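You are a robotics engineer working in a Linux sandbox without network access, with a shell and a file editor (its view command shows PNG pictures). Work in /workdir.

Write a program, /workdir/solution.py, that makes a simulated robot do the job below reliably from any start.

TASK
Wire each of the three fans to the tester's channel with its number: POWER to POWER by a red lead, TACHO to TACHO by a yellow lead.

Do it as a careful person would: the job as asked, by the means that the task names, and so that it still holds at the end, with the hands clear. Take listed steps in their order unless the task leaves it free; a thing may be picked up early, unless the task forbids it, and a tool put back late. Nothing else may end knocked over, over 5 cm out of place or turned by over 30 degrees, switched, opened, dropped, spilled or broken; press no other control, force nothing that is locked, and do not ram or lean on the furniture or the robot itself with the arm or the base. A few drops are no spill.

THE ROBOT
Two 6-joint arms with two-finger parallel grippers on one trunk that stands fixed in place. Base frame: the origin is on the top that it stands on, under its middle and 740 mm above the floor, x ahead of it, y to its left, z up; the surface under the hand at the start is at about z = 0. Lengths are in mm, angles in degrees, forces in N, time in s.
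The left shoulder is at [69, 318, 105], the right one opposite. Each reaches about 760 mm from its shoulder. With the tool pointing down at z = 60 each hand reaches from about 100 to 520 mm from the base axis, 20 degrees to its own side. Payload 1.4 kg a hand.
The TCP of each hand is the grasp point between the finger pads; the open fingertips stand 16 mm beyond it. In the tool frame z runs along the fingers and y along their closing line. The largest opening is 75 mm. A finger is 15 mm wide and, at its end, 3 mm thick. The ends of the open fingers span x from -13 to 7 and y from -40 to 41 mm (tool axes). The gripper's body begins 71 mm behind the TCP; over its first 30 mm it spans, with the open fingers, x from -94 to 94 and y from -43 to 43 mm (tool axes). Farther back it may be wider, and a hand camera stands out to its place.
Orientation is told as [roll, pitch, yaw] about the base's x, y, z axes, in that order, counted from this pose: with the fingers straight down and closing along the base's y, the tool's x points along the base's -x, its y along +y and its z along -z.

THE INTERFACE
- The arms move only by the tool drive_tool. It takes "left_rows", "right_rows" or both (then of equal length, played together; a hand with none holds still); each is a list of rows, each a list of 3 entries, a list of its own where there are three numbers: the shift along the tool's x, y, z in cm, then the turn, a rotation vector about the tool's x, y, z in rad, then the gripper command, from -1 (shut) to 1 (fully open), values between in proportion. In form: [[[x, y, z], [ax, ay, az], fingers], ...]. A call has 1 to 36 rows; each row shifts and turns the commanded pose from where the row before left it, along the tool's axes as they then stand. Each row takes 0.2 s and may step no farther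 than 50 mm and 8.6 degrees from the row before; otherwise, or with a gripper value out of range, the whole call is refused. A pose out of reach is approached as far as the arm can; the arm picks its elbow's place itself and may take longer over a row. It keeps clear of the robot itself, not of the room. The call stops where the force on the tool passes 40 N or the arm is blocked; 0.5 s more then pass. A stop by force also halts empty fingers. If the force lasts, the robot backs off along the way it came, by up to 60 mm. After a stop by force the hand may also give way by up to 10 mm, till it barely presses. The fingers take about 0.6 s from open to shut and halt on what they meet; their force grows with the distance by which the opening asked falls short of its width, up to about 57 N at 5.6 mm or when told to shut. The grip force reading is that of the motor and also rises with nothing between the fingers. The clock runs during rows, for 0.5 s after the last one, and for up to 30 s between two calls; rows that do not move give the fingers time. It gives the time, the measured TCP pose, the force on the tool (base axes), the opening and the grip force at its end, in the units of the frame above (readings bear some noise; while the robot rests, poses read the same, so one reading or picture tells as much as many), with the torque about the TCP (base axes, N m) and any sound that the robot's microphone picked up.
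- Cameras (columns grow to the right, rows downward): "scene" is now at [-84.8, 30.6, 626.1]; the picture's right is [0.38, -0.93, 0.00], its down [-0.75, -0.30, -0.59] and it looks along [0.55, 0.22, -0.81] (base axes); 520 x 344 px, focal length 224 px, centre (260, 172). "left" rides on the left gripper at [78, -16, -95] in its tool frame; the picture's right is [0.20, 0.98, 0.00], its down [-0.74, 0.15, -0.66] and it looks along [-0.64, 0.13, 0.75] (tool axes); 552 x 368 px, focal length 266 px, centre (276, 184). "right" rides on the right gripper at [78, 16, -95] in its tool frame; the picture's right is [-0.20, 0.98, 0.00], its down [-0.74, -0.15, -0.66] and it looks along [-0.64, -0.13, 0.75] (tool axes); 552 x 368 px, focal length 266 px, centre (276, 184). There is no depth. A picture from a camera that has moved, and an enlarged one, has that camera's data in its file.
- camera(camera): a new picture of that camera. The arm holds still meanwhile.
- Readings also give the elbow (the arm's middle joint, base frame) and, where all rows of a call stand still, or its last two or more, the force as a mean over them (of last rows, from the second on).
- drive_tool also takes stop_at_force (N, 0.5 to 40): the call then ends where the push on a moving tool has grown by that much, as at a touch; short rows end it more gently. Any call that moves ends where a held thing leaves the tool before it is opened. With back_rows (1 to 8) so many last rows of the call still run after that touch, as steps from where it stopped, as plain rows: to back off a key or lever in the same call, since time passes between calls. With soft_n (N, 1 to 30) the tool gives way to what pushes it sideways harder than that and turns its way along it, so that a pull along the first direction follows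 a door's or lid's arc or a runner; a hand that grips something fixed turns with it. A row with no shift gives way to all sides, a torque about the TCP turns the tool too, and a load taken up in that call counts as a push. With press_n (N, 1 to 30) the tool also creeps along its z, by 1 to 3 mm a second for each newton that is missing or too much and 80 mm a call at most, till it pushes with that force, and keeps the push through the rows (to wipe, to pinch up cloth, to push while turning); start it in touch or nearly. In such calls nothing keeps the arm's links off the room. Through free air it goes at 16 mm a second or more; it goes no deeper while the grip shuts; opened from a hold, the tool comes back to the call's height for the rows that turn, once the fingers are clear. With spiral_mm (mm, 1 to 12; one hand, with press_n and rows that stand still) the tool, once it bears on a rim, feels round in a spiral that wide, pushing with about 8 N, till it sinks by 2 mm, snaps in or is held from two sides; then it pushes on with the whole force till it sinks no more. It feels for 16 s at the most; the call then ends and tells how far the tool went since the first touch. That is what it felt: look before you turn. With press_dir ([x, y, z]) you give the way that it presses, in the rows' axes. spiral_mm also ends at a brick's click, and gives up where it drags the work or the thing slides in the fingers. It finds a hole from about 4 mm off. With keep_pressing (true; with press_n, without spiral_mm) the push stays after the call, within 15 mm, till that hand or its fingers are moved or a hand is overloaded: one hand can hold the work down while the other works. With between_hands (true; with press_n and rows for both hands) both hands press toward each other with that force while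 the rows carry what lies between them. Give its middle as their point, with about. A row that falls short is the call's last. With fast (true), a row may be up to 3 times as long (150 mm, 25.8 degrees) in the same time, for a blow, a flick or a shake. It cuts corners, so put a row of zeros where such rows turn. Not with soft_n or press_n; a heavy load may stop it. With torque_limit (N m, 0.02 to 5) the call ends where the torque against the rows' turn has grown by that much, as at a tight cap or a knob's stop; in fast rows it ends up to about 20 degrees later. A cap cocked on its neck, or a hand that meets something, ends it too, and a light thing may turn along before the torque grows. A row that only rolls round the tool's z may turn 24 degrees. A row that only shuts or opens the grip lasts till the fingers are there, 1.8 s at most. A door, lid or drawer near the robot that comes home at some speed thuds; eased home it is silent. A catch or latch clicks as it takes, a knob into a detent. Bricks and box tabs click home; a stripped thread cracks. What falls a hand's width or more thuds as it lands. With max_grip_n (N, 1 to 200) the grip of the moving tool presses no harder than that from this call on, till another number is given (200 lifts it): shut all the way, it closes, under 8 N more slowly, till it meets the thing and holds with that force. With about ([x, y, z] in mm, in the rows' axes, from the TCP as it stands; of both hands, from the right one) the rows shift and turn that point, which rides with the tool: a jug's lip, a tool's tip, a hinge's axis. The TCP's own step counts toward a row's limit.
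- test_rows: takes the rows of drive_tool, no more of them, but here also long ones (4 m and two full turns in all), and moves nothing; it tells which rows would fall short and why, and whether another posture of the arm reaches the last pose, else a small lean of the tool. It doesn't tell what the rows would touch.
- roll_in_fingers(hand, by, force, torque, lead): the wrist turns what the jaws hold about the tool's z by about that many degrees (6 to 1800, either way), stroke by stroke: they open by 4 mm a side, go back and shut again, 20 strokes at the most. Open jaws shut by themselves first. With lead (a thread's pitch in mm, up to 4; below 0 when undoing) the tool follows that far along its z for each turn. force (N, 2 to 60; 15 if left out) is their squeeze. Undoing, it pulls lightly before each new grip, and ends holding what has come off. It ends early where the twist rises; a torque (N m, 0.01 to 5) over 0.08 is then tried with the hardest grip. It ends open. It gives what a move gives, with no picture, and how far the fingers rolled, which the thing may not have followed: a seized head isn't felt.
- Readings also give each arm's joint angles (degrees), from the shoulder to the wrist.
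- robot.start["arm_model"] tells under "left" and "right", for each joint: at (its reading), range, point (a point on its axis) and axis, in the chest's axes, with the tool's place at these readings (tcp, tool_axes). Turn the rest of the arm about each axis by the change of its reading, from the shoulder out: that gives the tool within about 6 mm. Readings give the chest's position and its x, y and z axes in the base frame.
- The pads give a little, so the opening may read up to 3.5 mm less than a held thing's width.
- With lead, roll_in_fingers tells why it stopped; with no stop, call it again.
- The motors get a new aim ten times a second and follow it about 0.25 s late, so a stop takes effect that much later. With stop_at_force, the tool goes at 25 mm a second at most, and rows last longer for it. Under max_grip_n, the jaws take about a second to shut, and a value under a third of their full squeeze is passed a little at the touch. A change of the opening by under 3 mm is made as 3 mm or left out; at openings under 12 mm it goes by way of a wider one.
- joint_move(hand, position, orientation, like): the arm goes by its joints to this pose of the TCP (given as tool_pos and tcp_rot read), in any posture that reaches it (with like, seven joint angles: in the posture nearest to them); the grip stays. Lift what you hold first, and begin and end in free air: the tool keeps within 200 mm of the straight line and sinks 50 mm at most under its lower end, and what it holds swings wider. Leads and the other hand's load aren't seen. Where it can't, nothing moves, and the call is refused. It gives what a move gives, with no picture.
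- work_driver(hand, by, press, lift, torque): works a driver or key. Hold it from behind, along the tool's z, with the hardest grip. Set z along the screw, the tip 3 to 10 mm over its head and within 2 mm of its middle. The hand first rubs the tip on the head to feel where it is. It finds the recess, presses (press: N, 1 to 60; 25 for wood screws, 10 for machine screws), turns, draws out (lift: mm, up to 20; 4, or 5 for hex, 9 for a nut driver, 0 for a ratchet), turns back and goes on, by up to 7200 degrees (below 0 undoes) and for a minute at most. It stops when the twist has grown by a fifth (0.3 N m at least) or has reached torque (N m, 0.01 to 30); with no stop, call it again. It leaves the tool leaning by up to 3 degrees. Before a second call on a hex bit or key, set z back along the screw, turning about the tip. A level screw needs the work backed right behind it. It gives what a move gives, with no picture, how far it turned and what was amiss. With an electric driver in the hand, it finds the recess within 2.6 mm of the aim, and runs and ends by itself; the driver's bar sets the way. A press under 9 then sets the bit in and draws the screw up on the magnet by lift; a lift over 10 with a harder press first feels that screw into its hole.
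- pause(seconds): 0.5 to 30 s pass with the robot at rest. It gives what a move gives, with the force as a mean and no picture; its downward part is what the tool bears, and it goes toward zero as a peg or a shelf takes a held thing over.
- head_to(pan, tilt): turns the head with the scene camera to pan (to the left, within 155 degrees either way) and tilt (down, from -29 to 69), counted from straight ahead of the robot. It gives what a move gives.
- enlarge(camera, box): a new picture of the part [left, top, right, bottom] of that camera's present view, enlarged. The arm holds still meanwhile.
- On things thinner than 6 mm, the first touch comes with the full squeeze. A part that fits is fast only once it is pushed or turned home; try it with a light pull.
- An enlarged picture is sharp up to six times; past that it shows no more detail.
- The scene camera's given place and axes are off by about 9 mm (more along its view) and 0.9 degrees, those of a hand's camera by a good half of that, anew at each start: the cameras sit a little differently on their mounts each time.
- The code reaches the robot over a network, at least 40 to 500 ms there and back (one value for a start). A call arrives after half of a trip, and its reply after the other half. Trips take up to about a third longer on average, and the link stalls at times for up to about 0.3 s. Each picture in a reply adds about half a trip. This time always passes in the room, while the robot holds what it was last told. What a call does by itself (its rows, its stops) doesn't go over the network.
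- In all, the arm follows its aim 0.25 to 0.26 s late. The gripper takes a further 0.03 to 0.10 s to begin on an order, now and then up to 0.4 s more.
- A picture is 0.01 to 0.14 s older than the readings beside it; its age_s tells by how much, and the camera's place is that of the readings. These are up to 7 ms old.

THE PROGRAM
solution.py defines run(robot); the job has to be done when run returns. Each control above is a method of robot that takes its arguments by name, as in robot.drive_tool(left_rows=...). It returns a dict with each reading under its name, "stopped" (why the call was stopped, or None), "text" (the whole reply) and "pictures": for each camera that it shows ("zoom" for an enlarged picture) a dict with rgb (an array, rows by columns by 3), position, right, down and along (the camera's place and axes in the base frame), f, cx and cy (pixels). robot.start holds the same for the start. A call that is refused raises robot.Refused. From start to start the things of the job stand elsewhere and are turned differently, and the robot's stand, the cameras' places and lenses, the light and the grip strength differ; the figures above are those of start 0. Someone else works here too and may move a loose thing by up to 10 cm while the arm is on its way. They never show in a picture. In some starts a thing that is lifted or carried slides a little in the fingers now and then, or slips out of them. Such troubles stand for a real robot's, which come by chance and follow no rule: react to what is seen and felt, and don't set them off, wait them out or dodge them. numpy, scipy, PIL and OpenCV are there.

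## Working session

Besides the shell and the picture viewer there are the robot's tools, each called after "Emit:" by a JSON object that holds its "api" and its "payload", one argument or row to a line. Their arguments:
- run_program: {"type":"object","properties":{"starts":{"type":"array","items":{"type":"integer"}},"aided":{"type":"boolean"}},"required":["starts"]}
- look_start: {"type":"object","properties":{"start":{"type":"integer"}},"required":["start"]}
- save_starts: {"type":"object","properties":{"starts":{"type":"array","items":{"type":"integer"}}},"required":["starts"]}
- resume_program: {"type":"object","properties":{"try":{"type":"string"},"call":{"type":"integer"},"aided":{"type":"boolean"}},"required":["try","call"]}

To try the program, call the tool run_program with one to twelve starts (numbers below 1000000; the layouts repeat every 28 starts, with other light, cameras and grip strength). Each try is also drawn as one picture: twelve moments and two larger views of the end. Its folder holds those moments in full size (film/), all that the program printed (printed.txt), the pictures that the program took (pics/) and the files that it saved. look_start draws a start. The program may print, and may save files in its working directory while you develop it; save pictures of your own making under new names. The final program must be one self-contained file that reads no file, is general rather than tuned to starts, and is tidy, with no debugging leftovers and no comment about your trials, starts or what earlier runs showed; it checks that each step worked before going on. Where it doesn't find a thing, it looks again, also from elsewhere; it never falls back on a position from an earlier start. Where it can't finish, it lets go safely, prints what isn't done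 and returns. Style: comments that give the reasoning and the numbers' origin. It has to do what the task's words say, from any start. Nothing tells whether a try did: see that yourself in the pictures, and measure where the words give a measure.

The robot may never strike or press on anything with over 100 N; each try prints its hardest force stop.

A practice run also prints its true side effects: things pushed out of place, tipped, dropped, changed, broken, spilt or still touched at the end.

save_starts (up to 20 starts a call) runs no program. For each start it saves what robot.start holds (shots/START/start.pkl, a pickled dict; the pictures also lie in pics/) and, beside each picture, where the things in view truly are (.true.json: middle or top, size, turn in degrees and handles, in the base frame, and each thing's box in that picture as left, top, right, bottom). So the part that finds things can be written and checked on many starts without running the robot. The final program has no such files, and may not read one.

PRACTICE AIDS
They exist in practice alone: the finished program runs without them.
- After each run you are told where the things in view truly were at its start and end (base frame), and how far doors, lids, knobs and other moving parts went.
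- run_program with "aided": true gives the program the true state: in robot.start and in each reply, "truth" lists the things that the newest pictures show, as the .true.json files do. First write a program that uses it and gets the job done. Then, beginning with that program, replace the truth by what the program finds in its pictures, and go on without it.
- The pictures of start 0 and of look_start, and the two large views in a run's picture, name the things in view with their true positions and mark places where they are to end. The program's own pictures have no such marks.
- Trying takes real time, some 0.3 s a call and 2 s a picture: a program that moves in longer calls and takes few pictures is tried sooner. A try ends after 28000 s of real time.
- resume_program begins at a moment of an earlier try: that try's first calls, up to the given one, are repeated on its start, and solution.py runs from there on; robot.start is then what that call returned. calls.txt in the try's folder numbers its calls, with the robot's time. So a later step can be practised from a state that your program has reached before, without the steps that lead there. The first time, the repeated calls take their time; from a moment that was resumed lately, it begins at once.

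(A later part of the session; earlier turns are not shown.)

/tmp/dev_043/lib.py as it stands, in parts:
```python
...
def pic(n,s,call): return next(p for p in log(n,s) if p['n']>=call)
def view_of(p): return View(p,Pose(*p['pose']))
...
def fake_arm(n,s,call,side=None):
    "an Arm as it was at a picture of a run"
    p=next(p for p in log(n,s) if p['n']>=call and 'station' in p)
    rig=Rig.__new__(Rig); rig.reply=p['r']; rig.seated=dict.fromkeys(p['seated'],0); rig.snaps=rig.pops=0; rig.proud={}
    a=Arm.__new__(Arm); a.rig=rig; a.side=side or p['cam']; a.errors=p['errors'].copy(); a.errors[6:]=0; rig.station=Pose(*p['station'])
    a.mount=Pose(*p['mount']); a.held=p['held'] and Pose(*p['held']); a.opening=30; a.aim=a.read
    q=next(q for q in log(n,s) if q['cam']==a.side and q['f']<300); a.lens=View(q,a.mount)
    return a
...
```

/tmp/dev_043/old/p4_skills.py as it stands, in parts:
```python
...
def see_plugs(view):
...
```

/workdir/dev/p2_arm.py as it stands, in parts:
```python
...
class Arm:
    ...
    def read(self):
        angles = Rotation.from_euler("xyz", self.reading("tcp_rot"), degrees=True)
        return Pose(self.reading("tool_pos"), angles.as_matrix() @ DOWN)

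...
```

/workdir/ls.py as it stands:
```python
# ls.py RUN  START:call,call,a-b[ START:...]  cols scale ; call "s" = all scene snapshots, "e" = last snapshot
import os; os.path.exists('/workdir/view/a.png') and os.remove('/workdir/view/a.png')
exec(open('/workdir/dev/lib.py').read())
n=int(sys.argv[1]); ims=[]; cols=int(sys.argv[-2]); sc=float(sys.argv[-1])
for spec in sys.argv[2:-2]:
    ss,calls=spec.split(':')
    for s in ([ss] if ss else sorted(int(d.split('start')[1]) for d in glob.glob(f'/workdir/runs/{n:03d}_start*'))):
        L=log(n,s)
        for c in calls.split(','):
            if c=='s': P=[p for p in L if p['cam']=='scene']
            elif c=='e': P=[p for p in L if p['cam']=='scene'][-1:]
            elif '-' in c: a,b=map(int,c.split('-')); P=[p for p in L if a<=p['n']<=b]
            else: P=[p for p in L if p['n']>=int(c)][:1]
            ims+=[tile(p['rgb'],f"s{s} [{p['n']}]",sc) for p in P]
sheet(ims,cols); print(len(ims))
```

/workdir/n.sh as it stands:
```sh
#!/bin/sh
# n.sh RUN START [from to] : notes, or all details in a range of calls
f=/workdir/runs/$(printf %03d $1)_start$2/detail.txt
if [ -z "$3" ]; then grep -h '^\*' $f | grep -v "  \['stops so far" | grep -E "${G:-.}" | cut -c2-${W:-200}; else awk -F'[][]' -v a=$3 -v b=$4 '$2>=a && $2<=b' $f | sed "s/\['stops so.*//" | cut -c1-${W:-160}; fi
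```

```bash
cd /workdir; W=230 ./n.sh 44 70 | grep -v "EXC" | sed -n '/^\[33/,/^\[6[0-4]/p' | head -50; sed -n '/def share_out/,/Getting a plug/p' dev/p5_job.py;  python3 ls.py 44 70:355,360-366,383,401,533,548 4 0.75
```

```text
    def share_out(self, side):
        """Find the leads on one side of the station, and give each a channel of that side or the middle one."""
        untouched = sorted((lead for lead in self.leads if len(self.empty(lead)) == 2),
                           key=lambda lead: side * lead.channel)
        if not untouched:
            return

        def own(plugs):
            return [plug for plug in plugs if plug.p[1] * side > 0]

        def enough(plugs, views):  # half of the six leads lie on each side
            return views >= 2 and len(pair_up(own(plugs))) >= min(len(untouched), 3)

        points = places((-150, 110), (400, 400)) * [1, side, 1]
        plugs = own(survey(self.arm, points, 1.0 * (points[:, 2] < 10), PIN, enough))
        stock = pair_up(plugs, 30)
        stock += [(plug,) for plug in plugs if plug.quality > 0.8 and not any(plug in pair for pair in stock)]
        for colour in PIN:
            found = sorted((ends for ends in stock if ends[0].colour == colour), key=lambda ends: -ends[0].p[0])
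            for lead, ends in zip((lead for lead in untouched if lead.colour == colour), found):
                lead.ends, lead.side = list(ends), np.sign(2 - lead.channel) or side
                self.waiting.append(lead)
        self.waiting.sort(key=lambda lead: abs(JACKS[lead.jacks[0]][1]))

    def find_loose(self, lead):
        """The loose plugs of the lead in work: those of its colour that no waiting lead accounts for."""
        anchor, side = self.anchor(lead), lead.side
        centre = np.array([100, side * 260]) if anchor is None else anchor[:2]
        # Where to look: within a cord's length, rather on its own side, rather on the mat, and first where it was.
        points = places((-220, -420), (420, 420))
        weights = 0.01 + ((np.linalg.norm(points[:, :2] - centre, axis=1) < 330)
                          * np.where(points[:, 1] * side > 60, 1, 0.1) * np.where(points[:, 2] < 20, 1, 0.3))
        for plug in lead.last_seen:
            weights += 20 * (np.linalg.norm(points - plug.p, axis=1) < 50)

        def loose(plugs):
            rest = [plug for plug in recognise(self.waiting, plugs)[1] if plug.colour == lead.colour]
            twins = [] if anchor is None else sum(pair_up(rest, 5), ())  # an untouched lead that isn't on the list
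            return [plug for plug in rest
                    if plug not in twins and np.linalg.norm(plug.p[:2] - centre) < 370 and plug.p[1] * side > -170]

        least = 2 if any(other.colour == lead.colour for other in self.waiting) else 1  # a second view, against mix-ups
        plugs = survey(self.arm, points, weights, [lead.colour], lambda plugs, views: views >= least and loose(plugs))
        found = loose(plugs)
        for other, ends in zip(self.waiting, recognise(self.waiting, plugs)[0]):
            other.ends = ends
        if not found:
            raise (Missing if anchor is None else Trouble)(f"can't find a loose end of the {lead.colour} lead")
        if anchor is None:
            return found
        return [min(found, key=lambda plug: np.linalg.norm(plug.p - [30, side * 260, 0]) / 500 - plug.quality)]

    # ----- Getting a plug into the hand
7
```

View /workdir/view/a.png

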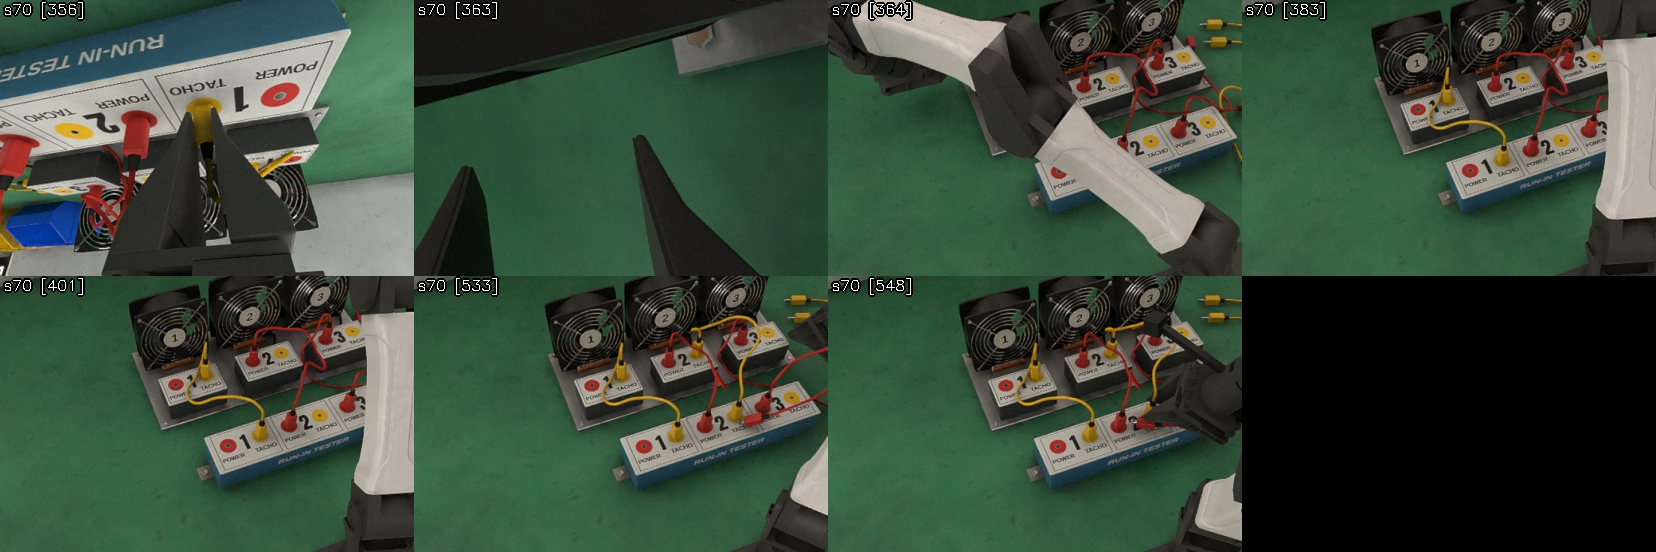

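```bash
cd /workdir; W=230 ./n.sh 44 70 | grep -v "EXC" | grep -v "push y" | cut -c1-230 | head -70
```

```text
[16] survey 2 [r(280,222,6)@-78q88, r(-116,219,7)@-80q100, r(-69,227,7)@-80q100, r(295,225,8)@100q98, r(326,231,7)@-79q100, y(92,276,8)@-64q100, y(49,256,8)@-65q100]
[16] tow left [18, 34]
[35] cord [269. 281.   2.] yaw -63 tilt/lean [30.  0.] 2.6
[35] draw out to [ -3. 231.   7.] 125 36
[47] survey 2 [r(-43,337,6)@148q100, r(-69,228,6)@-80q100, r(43,187,7)@-85q100, r(-117,220,6)@-80q100, y(93,276,7)@-65q100, y(49,257,7)@-67q90]
[49] grasp r(-44,337,11)@149q100 yaw -31 tilt/lean [-27.   0.]
[58] draw out to [ -3. 231.   7.] 125 95
[94] insert ('fan', 2, 'red') yaw -30 tip [-0.2  0.1 -0.9] 0.1 0 -> [ 0.1  0.  -9.7] True
[102] survey 2 [r(45,232,7)@119q100, r(-69,227,7)@-80q100, r(66,-270,7)@49q100, r(-116,219,7)@-80q100, r(98,-279,6)@65q100, y(91,276,9)@-64q100]
[104] grasp r(44,231,7)@119q90 yaw -61 tilt/lean [-10.  -1.]
[112] TROUBLE missed the red plug
[120] survey 2 [r(-69,227,7)@-80q100, r(-116,219,8)@-80q100, r(31,224,6)@107q100, y(57,261,8)@-58q100, y(92,277,8)@-64q100]
[122] grasp r(28,224,9)@107q100 yaw -73 tilt/lean [-0.  0.]
[160] insert ('tester', 2, 'red') yaw -10 tip [ 0.4 -0.1 -1.6] 0.1 0 -> [  0.6  -0.1 -10. ] True
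[167] grasp r(-120,221,8)@-80q100 yaw 100 tilt/lean [-20.  -0.]
[176] draw out to [ -21. -301.    7.] -130 63
[213] insert ('fan', 3, 'red') yaw 30 tip [-0.  -0.1 -1.4] 0.2 0 -> [-0.   0.2 -9.3] True
[223] survey 2 [y(-100,-206,9)@117q100, y(-59,-183,9)@120q100, r(66,-268,6)@46q100, r(-2,-310,6)@-125q100, r(98,-277,6)@63q100, y(183,-268,9)@68q100, y(227,-285,9)@68q100]
[225] grasp r(66,-266,8)@46q100 yaw -134 tilt/lean [-27.   0.]
[264] insert ('tester', 3, 'red') yaw 10 tip [-0.  -0.1 -1.2] 0.2 0 -> [ 0.7  0.2 -9.7] True
[271] grasp y(54,261,9)@-58q100 yaw 122 tilt/lean [-28.   0.]
[280] draw out to [ -3. 314.   7.] 125 62
[311] insert ('fan', 1, 'yellow') yaw -30 tip [ 0.3 -0.2 -3.1] 0.1 0 -> [  0.4  -0.2 -14.1] True
[317] survey 1 [y(32,244,9)@148q100]
[319] grasp y(30,245,8)@148q100 yaw -32 tilt/lean [-0.  0.]
[356] insert ('tester', 1, 'yellow') yaw 0 tip [ 0.3 -0.  -1.5] 0.2 0 -> [  0.4   0.  -14. ] True
[359] tow left [999, 999]
[363] TROUBLE the red plug isn't where it was seen
[382] survey 6 [r(228,-99,14)@-55q73, y(-89,-157,9)@169q100]
[382] TROUBLE can't find a loose end of the red lead
[400] survey 6 [r(227,-91,13)@-61q82, y(-89,-156,9)@167q100]
[400] TROUBLE can't find a loose end of the red lead
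[418] survey 6 [y(-89,-160,8)@170q100, y(227,-286,9)@68q100, y(183,-269,8)@69q100, y(-95,-206,8)@156q100, r(26,-229,7)@-82q100, r(198,-219,6)@-19q100]
[420] grasp y(-101,-204,8)@157q100 yaw -23 tilt/lean [-28.   1.]
[429] draw out to [  -3. -231.    7.] -125 105
[463] insert ('fan', 2, 'yellow') yaw 30 tip [ 0.7  0.1 -0.5] 0.2 0 -> [  0.4   0.2 -14.2] True
[476] survey 2 [r(-42,-228,6)@-148q84, r(138,-214,6)@-6q96, y(182,-269,9)@68q100, y(228,-287,8)@69q100, y(-3,-190,5)@-167q87]
[479] grasp y(-6,-187,14)@-163/s25r-6q77 yaw -2 tilt/lean [-6. 13.]
[525] insert ('tester', 2, 'yellow') yaw 0 tip [-0.8  0.2 -1.9] 0.6 0 -> [  1.3  -0.2 -15.4] True
[532] TROUBLE the red plug isn't where it was seen
[537] survey 1 [r(-26,-41,51)@55q81]
[539] grasp r(-17,-20,53)@64q89 yaw -127 tilt/lean [-23.   1.]
[547] TROUBLE missed the red plug
[552] survey 1 [r(-29,-52,56)@89q82]
[552] tow right [999, 18]
[563] cord [ -20. -201.    2.] yaw -87 tilt/lean [-20.  10.] 0.0
[563] TROUBLE missed the red cord
[571] survey 1 [r(-28,-46,53)@78q100]
[575] grasp r(-29,-26,51)@63q86 yaw -129 tilt/lean [-23.   1.]
[584] draw out to [-21. 353.   7.] 130 63
[587] drive r t1260.1 [-52. 231. 354.] yaw 57 tilt 51 F[2.0, -1.3, -2.1] w13.1   ['heard=pop']
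[625] insert ('fan', 1, 'red') yaw -30 tip [-0.1 -0.  -1.2] 0.2 0 -> [ 1.   0.6 -9.7] True
[644] inspect 3 f2r[0.2] t2r[0.6] f3r[-1.] t3r[inf inf] f1y[0.3] t1y[0.1] f2y[0.2] t2y[0.7] f1r[-0.3]
[650] survey 2 [r(-3,347,5)@99q98]
[652] grasp r(-3,353,7)@98q100 yaw -70 tilt/lean [-28.  -0.]
[692] insert ('tester', 1, 'red') yaw 0 tip [ 0.5 -0.1 -0.1] 0.1 0 -> [ 0.7  0.4 -9.7] True
[699] survey 1 [r(-41,-235,7)@-149q100, y(227,-286,9)@68q100, y(183,-268,9)@68q100]
[701] grasp r(-41,-233,9)@-149q100 yaw 32 tilt/lean [-10.   3.]
[740] insert ('tester', 3, 'red') yaw 10 tip [ 0.2  0.1 -1. ] 0.4 0 -> [ 0.9  0.3 -9.8] True
[746] grasp y(181,-273,9)@68q99 yaw -108 tilt/lean [-19.  10.]
[755] draw out to [ -37. -338.    7.] -135 65
[791] insert ('fan', 3, 'yellow') yaw 30 tip [ 0.3  0.1 -2.4] 0.1 0 -> [  0.5   0.2 -14.4] True
[799] survey 1 [y(27,-242,7)@-150q100]
[801] grasp y(27,-242,9)@-149q100 yaw 31 tilt/lean [-9.  1.]
[838] insert ('tester', 3, 'yellow') yaw 0 tip [ 0.4 -0.  -2.4] 0.2 0 -> [  0.5  -0.  -14.2] True
[863] inspect 4 f2r[-0.1] t2r[-1.1] f3r[-0.] f1y[-0.] t1y[0.] f2y[0.] t2y[0.9] f1r[-0.6] t1r[-0.2] t3r[-0.6] f3y[0.4] t3y[-0.2]
```

```bash
cd /workdir; W=200 ./n.sh 44 70 8 16; grep -h "\] cord" runs/039*/detail.txt runs/04[34]*/detail.txt | awk '{print ($NF<1 || $NF>12)}' | sort | uniq -c;  grep "\] cord" runs/039*/detail.txt runs/04[34]*/detail.txt | sed 's/runs.//; s/.detail.txt//' ; W=150 ./n.sh 44 61 540 580; python3 ls.py 44 61:541-549,556-564 58:570-576 4 0.7
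```

```text
[8] drive r t16.5 [-190. -129.  193.] yaw -90 tilt 19 F[0.1, -0.1, 0.6] w75.0   
[10] drive r t21.8 [  7. -38. 188.] yaw -123 tilt -40 F[0.3, -1.0, 0.5] w75.0   
[11] orient True
[12] drive r t26.7 [107. 167. 218.] yaw -63 tilt -41 F[-1.9, -1.0, -0.9] w75.0   
[13] orient True
[14] drive r t35.2 [ 10. 201. 203.] yaw 83 tilt -5 F[-0.2, -1.1, -1.3] w75.0   
[15] drive r t36.8 [ 10. 201. 203.] yaw 84 tilt -5 F[0.7, 0.2, 0.1] w75.0   
[16] orient False
*[16] survey 2 [r(280,222,6)@-78q88, r(-116,219,7)@-80q100, r(-69,227,7)@-80q100, r(295,225,8)@100q98, r(326,231,7)@-79q100, y(92,276,8)@-64q100, y(49,256,8)@-65q100]
*[16] tow left [18, 34]
     43 0
     13 1
039_start28:*[559] cord [ 219. -324.    2.] yaw -93 tilt/lean [-20.   0.] 3.0
039_start29:*[526] cord [ 180. -281.    2.] yaw -79 tilt/lean [-20.   0.] 2.9
039_start30:*[441] cord [ 154. -362.    2.] yaw -78 tilt/lean [-20.   0.] 3.0
039_start30:*[569] cord [ 291. -355.    2.] yaw 120 tilt/lean [-20. -10.] 3.0
039_start31:*[567] cord [329. 304.   2.] yaw -78 tilt/lean [39. 10.] 2.3
039_start34:*[224] cord [279. 312.   2.] yaw 54 tilt/lean [ 29. -10.] 2.5
039_start34:*[546] cord [ 284. -339.    2.] yaw -46 tilt/lean [40.  0.] 2.2
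039_start38:*[103] cord [-20. 227.   2.] yaw 98 tilt/lean [-20.   0.] 0.0
039_start38:*[182] cord [ 32. 271.   2.] yaw 14 tilt/lean [-0.  0.] 0.0
039_start38:*[270] cord [ 79. 246.   2.] yaw 124 tilt/lean [-20.   0.] 0.0
039_start38:*[347] cord [ 79. 267.   2.] yaw 136 tilt/lean [-20.   0.] 0.0
039_start38:*[493] cord [ 34. 245.   2.] yaw 120 tilt/lean [-20.   0.] 3.4
039_start38:*[676] cord [  -3. -232.    2.] yaw -99 tilt/lean [-0.  0.] 2.5
039_start38:*[767] cord [ -14. -212.    2.] yaw -59 tilt/lean [-0.  0.] 1.3
039_start38:*[1059] cord [ 194. -309.    2.] yaw 67 tilt/lean [10.  0.] 3.3
039_start38:*[1110] cord [ -26. -369.    2.] yaw 42 tilt/lean [-20.   0.] 2.9
039_start38:*[1216] cord [   7. -258.    2.] yaw -145 tilt/lean [-20.   0.] 5.0
039_start39:*[528] cord [ 225. -297.    2.] yaw -90 tilt/lean [-20.   0.] 2.9
039_start41:*[549] cord [ 198. -323.    2.] yaw 55 tilt/lean [10.  0.] 3.1
039_start41:*[618] cord [  52. -201.    2.] yaw -140 tilt/lean [-20.   0.] 13.2
039_start43:*[543] cord [ 102. -271.    2.] yaw -162 tilt/lean [-20.  10.] 0.0
039_start43:*[584] cord [ -54. -270.    2.] yaw 38 tilt/lean [-20.   0.] 2.9
039_start47:*[521] cord [ 160. -348.    2.] yaw -110 tilt/lean [37. 20.] 1.6
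039_start74:*[547] cord [ 238. -310.    2.] yaw -84 tilt/lean [-20.   0.] 3.0
043_start29:*[553] cord [ 229. -284.    2.] yaw -79 tilt/lean [-20.   0.] 3.1
043_start38:*[557] cord [ 196. -310.    2.] yaw 66 tilt/lean [10.  0.] 3.0
043_start50:*[541] cord [ 240. -293.    2.] yaw -87 tilt/lean [-20.   0.] 2.9
043_start51:*[544] cord [ 215. -350.    2.] yaw -66 tilt/lean [30.  0.] 1.8
043_start52:*[543] cord [ 273. -289.    2.] yaw -80 tilt/lean [-20.  10.] 3.0
043_start55:*[546] cord [ 268. -304.    2.] yaw -80 tilt/lean [-20.  10.] 2.8
043_start57:*[1007] cord [ 181. -281.    2.] yaw -79 tilt/lean [-20.   0.] 3.1
043_start60:*[534] cord [ 237. -299.    2.] yaw -142 tilt/lean [-20.  10.] 2.9
043_start64:*[523] cord [ 146. -373.    2.] yaw -112 tilt/lean [37. 20.] 2.3
043_start64:*[613] cord [  -5. -327.    2.] yaw -50 tilt/lean [30.  0.] 0.0
044_start56:*[568] cord [ 219. -324.    2.] yaw -93 tilt/lean [-20.   0.] 2.6
044_start58:*[452] cord [ 154. -362.    2.] yaw -79 tilt/lean [-20.   0.] 2.9
044_start58:*[576] cord [ 291. -350.    2.] yaw 120 tilt/lean [-20. -10.] 0.0
044_start58:*[599] cord [ 289. -339.    2.] yaw 120 tilt/lean [-20. -10.] 2.6
044_start58:*[652] cord [ -58. -289.    2.] yaw 30 tilt/lean [-20.   0.] 2.6
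044_start58:*[708] cord [  88. -259.    2.] yaw -89 tilt/lean [10. 10.] 0.0
044_start59:*[82] cord [ 14. 247.   2.] yaw 152 tilt/lean [-20.   0.] 2.9
044_start61:*[549] cord [ 275. -330.    2.] yaw -45 tilt/lean [30.  0.] 0.4
044_start61:*[564] cord [ 286. -297.    2.] yaw -16 tilt/lean [30.  0.] 0.0
044_start61:*[580] cord [ 260. -280.    2.] yaw -20 tilt/lean [20.  0.] 2.5
044_start62:*[218] cord [278. 312.   2.] yaw 55 tilt/lean [ 29. -10.] 2.2
044_start62:*[532] cord [ 264. -292.    2.] yaw -30 tilt/lean [30.  0.] 2.2
044_start66:*[557] cord [ 196. -310.    2.] yaw 66 tilt/lean [10.  0.] 3.1
044_start67:*[525] cord [ 225. -299.    2.] yaw -91 tilt/lean [-20.   0.] 3.0
044_start67:*[893] cord [  39. -303.    2.] yaw -164 tilt/lean [-20.   0.] 2.6
044_start67:*[1140] cord [  30. -337.    2.] yaw -135 tilt/lean [-10.   0.] 0.3
044_start68:*[556] cord [ 245. -326.    2.] yaw -89 tilt/lean [-20.   0.] 3.1
044_start69:*[535] cord [ 271. -314.    2.] yaw 54 tilt/lean [20.  0.] 2.8
044_start70:*[35] cord [269. 281.   2.] yaw -63 tilt/lean [30.  0.] 2.6
044_start70:*[563] cord [ -20. -201.    2.] yaw -87 tilt/lean [-20.  10.] 0.0
044_start85:*[530] cord [ 182. -281.    2.] yaw -79 tilt/lean [-20.   0.] 2.8
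044_start85:*[905] cord [  -3. -224.    2.] yaw -44 tilt/lean [-0.  0.] 2.4
[540] drive r t973.0 [ 271. -326.   52.] yaw -45 tilt 30 F[-3.1, 0.7, -0.2] w39.9   
[542] drive r t975.0 [ 270. -326.   31.] yaw -45 tilt 30 F[0.8, -1.5, 0.8] w29.8   
[544] drive r t976.3 [ 271. -326.   29.] yaw -45 tilt 30 F[0.5, -0.3, 0.4] w29.8   
[546] drive r t978.4 [ 270. -325.   19.] yaw -45 tilt 30 F[0.9, -1.3, 6.0] w29.8   
[547] drive r t979.9 [ 270. -325.   19.] yaw -45 tilt 31 F[5.8, -4.8, 6.6] w29.8   
[548] drive r t981.7 [ 273. -325.   19.] yaw -46 tilt 31 F[-1.3, 1.4, 6.3] w0.6 {'max_grip_n': 30}  
[549] drive r t983.9 [ 272. -324.   46.] yaw -45 tilt 30 F[-3.2, 2.1, -0.3] w0.4   
*[549] cord [ 275. -330.    2.] yaw -45 tilt/lean [30.  0.] 0.4
*[549] TROUBLE missed the yellow cord
*[549] EXC 
[551] drive r t985.9 [ 273. -323.   74.] yaw -45 tilt 30 F[-1.4, 1.3, -1.2] w0.4   
[552] drive r t986.9 [ 273. -323.   75.] yaw -45 tilt 30 F[-1.7, 1.6, -1.1] w30.4   
[553] drive r t993.6 [ 128. -258.  128.] yaw -109 tilt -31 F[0.8, -0.5, 0.2] w74.8   
[554] orient True
*[554] survey 1 [y(241,-226,9)@134q100, y(306,-202,8)@100q100]
*[554] tow right [999, 28]
[555] drive r t1002.9 [ 293. -286.   56.] yaw -16 tilt 31 F[0.4, -0.7, 1.6] w40.8   
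[557] drive r t1005.0 [ 294. -283.   29.] yaw -16 tilt 30 F[-2.1, 1.6, -1.2] w30.8   
[559] drive r t1006.4 [ 289. -286.   21.] yaw -16 tilt 29 F[2.4, -1.0, 0.2] w30.8   
[561] drive r t1008.3 [ 283. -294.   15.] yaw -15 tilt 31 F[1.9, -0.2, 1.3] w30.8   
[562] drive r t1009.6 [ 282. -295.   15.] yaw -16 tilt 31 F[-1.1, 1.7, -0.1] w30.8   
[563] drive r t1011.4 [ 281. -299.   15.] yaw -16 tilt 31 F[1.4, 0.1, 2.2] w0.0 {'max_grip_n': 30}  
[564] drive r t1013.6 [ 278. -297.   48.] yaw -16 tilt 30 F[2.5, -2.6, 0.2] w0.0   
*[564] cord [ 286. -297.    2.] yaw -16 tilt/lean [30.  0.] 0.0
*[564] TROUBLE missed the yellow cord
*[564] EXC 
[566] drive r t1015.4 [ 279. -298.   80.] yaw -16 tilt 30 F[-3.2, 2.6, -1.1] w0.0   
[567] drive r t1016.4 [ 279. -298.   81.] yaw -16 tilt 30 F[-1.1, 1.4, -0.7] w30.0   
[568] drive r t1024.3 [ 102. -247.  201.] yaw -130 tilt -36 F[1.0, 0.4, -0.3] w74.8   
[569] orient True
[570] doubt 0.4 y(283,-198,30)@-173/s-51r-21q48
*[570] survey 1 [y(211,-248,8)@145q100]
*[570] tow right [999, 14]
[571] drive r t1033.1 [ 255. -280.   56.] yaw -20 tilt 20 F[-0.4, -0.3, 0.4] w39.8   
[573] drive r t1035.2 [ 256. -280.   32.] yaw -19 tilt 20 F[0.6, -1.3, 1.0] w29.8   
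[575] drive r t1036.5 [ 254. -278.   22.] yaw -20 tilt 19 F[2.0, -1.7, 0.3] w29.8   
[577] drive r t1038.1 [ 257. -278.   18.] yaw -19 tilt 20 F[0.5, -1.1, 3.5] w29.7   
[578] drive r t1039.5 [ 257. -279.   17.] yaw -20 tilt 20 F[1.0, -2.1, 4.8] w29.8   
[579] drive r t1041.8 [ 258. -278.   17.] yaw -20 tilt 21 F[-2.3, 0.4, 2.0] w2.5 {'max_grip_n': 30}  
[580] drive r t1044.0 [ 258. -278.   49.] yaw -20 tilt 20 F[-2.8, 1.7, -1.4] w2.5   
*[580] cord [ 260. -280.    2.] yaw -20 tilt/lean [20.  0.] 2.5
*[580] draw out to [ -52. -322.    7.] -140 7
8
```

View /workdir/view/a.png

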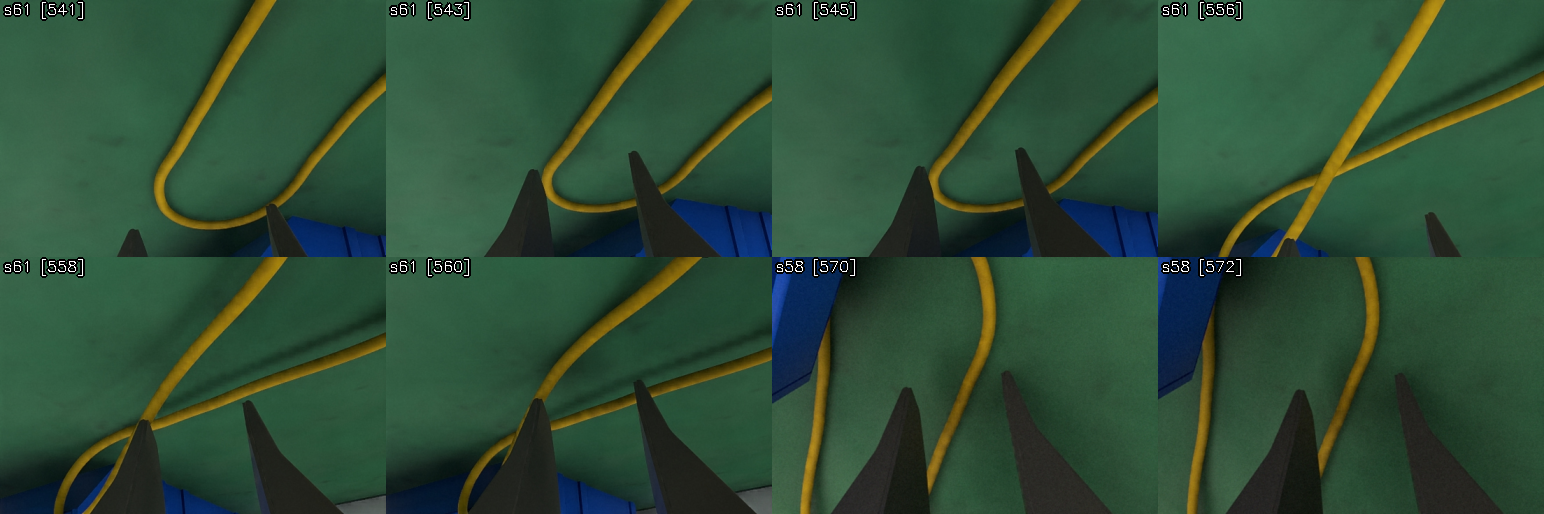

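```bash
cd /workdir; grep -oh " w[01]\.[0-9] " runs/03[89]*/detail.txt runs/04[34]*/detail.txt | sort | uniq -c; grep " w0\.[1-9] " runs/03[89]*/detail.txt runs/04[34]*/detail.txt | cut -c1-140; grep -n "holds(1)\|holds(9)\|holds(11)" dev/p*.py; cat > /tmp/a.py <<'E'
exec(open('/workdir/dev/lib.py').read())
for c in (13,16):
    a=fake_arm(44,70,c); p=pic(44,70,c); v=view_of(p); a.opening=75; a.look=lambda *x:v
    print(c,see_plugs(a,v,[],[]))
E
python3 /tmp/a.py; sed -n '/^def draw_out/,/^def cord_pose/p' dev/p4_skills.py
```

```text
     91  w0.0 
      3  w0.1 
      6  w0.3 
      4  w0.4 
      1  w0.5 
      1  w0.6 
      2  w0.7 
      2  w0.8 
      2  w0.9 
      2  w1.0 
      1  w1.2 
      5  w1.3 
      2  w1.5 
      7  w1.6 
      1  w1.7 
      6  w1.8 
     10  w1.9 
runs/038_start33/detail.txt:[539] drive r t976.9 [ 278. -326.   20.] yaw -45 tilt 31 F[-5.5, 2.9, 5.1] w0.5 {'max_grip_n': 30}  
runs/038_start42/detail.txt:*[785] drive r t1762.1 [ 34. 142.  47.] yaw 0 tilt -8 F[2.5, 1.0, 0.0] w0.1  stopped in row 11 (right hand): the
runs/038_start42/detail.txt:[787] joint r t1763.3 [ 34. 142.  47.] yaw 0 tilt -8 F[-0.6, 1.1, 0.0] w0.1 {'hand': 'right', 'position': [313.7
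runs/038_start42/detail.txt:[788] drive r t1765.2 [ 32. 141.  74.] yaw 0 tilt -9 F[0.4, -1.0, -1.5] w0.1   
runs/039_start38/detail.txt:[511] drive l t1106.1 [ 39. 247.  20.] yaw 173 tilt -28 F[0.1, 1.2, 1.4] w0.4 {'max_grip_n': 20}  
runs/039_start38/detail.txt:[512] drive l t1108.0 [ 37. 244.  29.] yaw 174 tilt -27 F[0.4, -0.1, -2.0] w0.4   
runs/039_start38/detail.txt:[958] drive l t2103.0 [ -24. -257.   19.] yaw -17 tilt -9 F[0.1, 0.1, 0.1] w0.9 {'max_grip_n': 20}  
runs/039_start38/detail.txt:[959] drive l t2104.7 [ -24. -257.   26.] yaw -17 tilt -9 F[-0.8, 0.5, -0.7] w0.9   
runs/039_start38/detail.txt:[1258] drive l t2734.0 [  -6. -236.   25.] yaw -21 tilt -2 F[-3.6, 3.2, 0.4] w0.8 {'max_grip_n': 20}  
runs/039_start38/detail.txt:[1259] drive l t2735.7 [  -6. -235.   35.] yaw -21 tilt -2 F[0.3, 0.8, -2.3] w0.8   
runs/043_start57/detail.txt:[1230] drive l t2470.4 [ 33. 139.  52.] yaw 0 tilt -10 F[4.8, -0.1, -3.8] w0.7   
runs/043_start57/detail.txt:[1231] drive l t2471.3 [ 33. 139.  52.] yaw 0 tilt -10 F[4.6, 0.1, -3.4] w0.7 {'max_grip_n': 60}  
runs/043_start57/detail.txt:*[1232] drive l t2475.4 [ 46. 140.  70.] yaw 0 tilt 1 F[-0.1, 0.0, -0.1] w0.3  stopped in row 16 (left hand): th
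runs/043_start57/detail.txt:[1234] joint l t2476.6 [ 46. 140.  70.] yaw 0 tilt 1 F[0.6, 0.1, 0.4] w0.3 {'hand': 'left', 'position': [323.7, 
runs/043_start57/detail.txt:[1235] drive l t2478.5 [ 46. 140.  96.] yaw 0 tilt 1 F[0.1, -0.3, -1.2] w0.3   
runs/044_start61/detail.txt:[548] drive r t981.7 [ 273. -325.   19.] yaw -46 tilt 31 F[-1.3, 1.4, 6.3] w0.6 {'max_grip_n': 30}  
runs/044_start61/detail.txt:[549] drive r t983.9 [ 272. -324.   46.] yaw -45 tilt 30 F[-3.2, 2.1, -0.3] w0.4   
runs/044_start61/detail.txt:[551] drive r t985.9 [ 273. -323.   74.] yaw -45 tilt 30 F[-1.4, 1.3, -1.2] w0.4   
runs/044_start67/detail.txt:[1139] drive l t2398.7 [  38. -330.   28.] yaw -134 tilt -12 F[0.3, 5.9, 10.7] w0.3 {'max_grip_n': 30}  
runs/044_start67/detail.txt:[1140] drive l t2401.1 [  25. -328.   32.] yaw -135 tilt -9 F[1.6, 0.4, 1.8] w0.3   
runs/044_start67/detail.txt:[1142] drive l t2403.8 [  22. -320.   54.] yaw -135 tilt -9 F[-0.2, -0.2, -0.9] w0.3   
dev/p4_skills.py:105:    if not arm.holds(9):
dev/p4_skills.py:499:    if not arm.holds(11):
dev/p5_job.py:239:            if arm.holds(1):
dev/p5_job.py:242:            if arm.held and arm.holds(9):
dev/p5_job.py:245:            if arm.holds(1):
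13 [r(326,231,7)@-79q100, r(280,222,6)@-78q89, r(-116,219,7)@-80q100, r(-69,227,7)@-80q100, y(49,256,8)@-65q100, y(92,276,8)@-64q100]
16 [r(-110,222,8)@-80q100, r(-63,230,9)@-81q100, r(345,235,8)@-82q98, r(295,225,8)@100q98, y(56,259,10)@-64q100, y(100,280,10)@-64q100]
def draw_out(arm, picker, lead, neighbours):
    """Lift the whole lead off the bench, and let its other end down where the picker will get at it easily.

    Dragged along the mat, a lead would sweep the others with it. Lowered beyond the reach of its tether, its free end
    is afterwards drawn toward the jack by a few centimetres, which lays it flat with its pin pointing outward.
    """
    jack, side = lead.jacks[0], lead.side

    def beyond(direction, distance):
        return (JACKS[jack] + turn(Z * direction) @ X * distance) * [1, 1, 0] + Z * BODY_WIDTH / 2

    def cost(direction):
        q = arm.joints_for(aloft(arm, beyond(direction, 300), 230))
        tried = sum(abs(direction - before) < 12 for before in lead.drawn)  # what has led nowhere isn't repeated
        return (unfitness(picker, beyond(direction, 250), direction, neighbours) + abs(abs(direction) - 120) / 3
                + 4 * max(40 - arm.room(q).solid, 0) + 60 * tried)

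    direction = min(side * np.arange(85, 141, 5), key=cost)
    if arm.held:
        lead.drawn.append(direction)
    x, y, _ = arm.here.p
    note("draw out to", beyond(direction, 250).round(), direction, round(cost(direction)))
    arm.travel(aloft(arm, np.array([min(x, 240), side * max(side * y, 280), 0]), 370), 0.6)
    arm.travel(aloft(arm, beyond(direction, 310), 370), 0.6)
    arm.travel(aloft(arm, beyond(direction, 290), 220), 0.4)


def cord_pose(point, axes):
```

```bash
cd /workdir/dev; ls -la; wc -l p[0-9]_*.py
```

```text
total 204
drwxr-xr-x 3 agent agent  4096 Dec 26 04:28 .
drwxr-xr-x 8 agent agent  4096 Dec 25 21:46 ..
-rw-r--r-- 1 agent agent   487 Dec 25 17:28 e20.py
-rw-r--r-- 1 agent agent   586 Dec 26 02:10 e21.py
-rw-r--r-- 1 agent agent  1683 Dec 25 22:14 e22.py
-rw-r--r-- 1 agent agent  1028 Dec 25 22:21 e23.py
-rw-r--r-- 1 agent agent  1719 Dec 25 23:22 e30.py
-rw-r--r-- 1 agent agent   670 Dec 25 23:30 e31.py
-rw-r--r-- 1 agent agent  1617 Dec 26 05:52 e_res.py
-rw-r--r-- 1 agent agent   115 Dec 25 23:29 ed.py
-rw-r--r-- 1 agent agent   399 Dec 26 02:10 final.py
-rw-r--r-- 1 agent agent  5469 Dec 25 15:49 kin.py
-rw-r--r-- 1 agent agent  2831 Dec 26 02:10 lib.py
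-rwxr-xr-x 1 agent agent    70 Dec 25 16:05 mk.sh
-rw-r--r-- 1 agent agent  1268 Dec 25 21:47 mkres.py
-rw-r--r-- 1 agent agent  1281 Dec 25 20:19 names.py
drwxr-xr-x 2 agent agent  4096 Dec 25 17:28 old
-rw-r--r-- 1 agent agent  5108 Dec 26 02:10 p0_head.py
-rw-r--r-- 1 agent agent 24861 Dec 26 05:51 p1_vision.py
-rw-r--r-- 1 agent agent 22063 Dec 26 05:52 p2_arm.py
-rw-r--r-- 1 agent agent  9477 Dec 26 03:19 p3_look.py
-rw-r--r-- 1 agent agent 27078 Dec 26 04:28 p4_skills.py
-rw-r--r-- 1 agent agent 15656 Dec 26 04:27 p5_job.py
-rw-r--r-- 1 agent agent   753 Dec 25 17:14 snaps.py
-rw-r--r-- 1 agent agent  3606 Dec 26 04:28 spy.py
-rw-r--r-- 1 agent agent  1754 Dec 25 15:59 stations.pkl
-rw-r--r-- 1 agent agent   222 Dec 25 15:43 t_kin.py
   116 p0_head.py
   481 p1_vision.py
   434 p2_arm.py
   185 p3_look.py
   508 p4_skills.py
   339 p5_job.py
  2063 total
```

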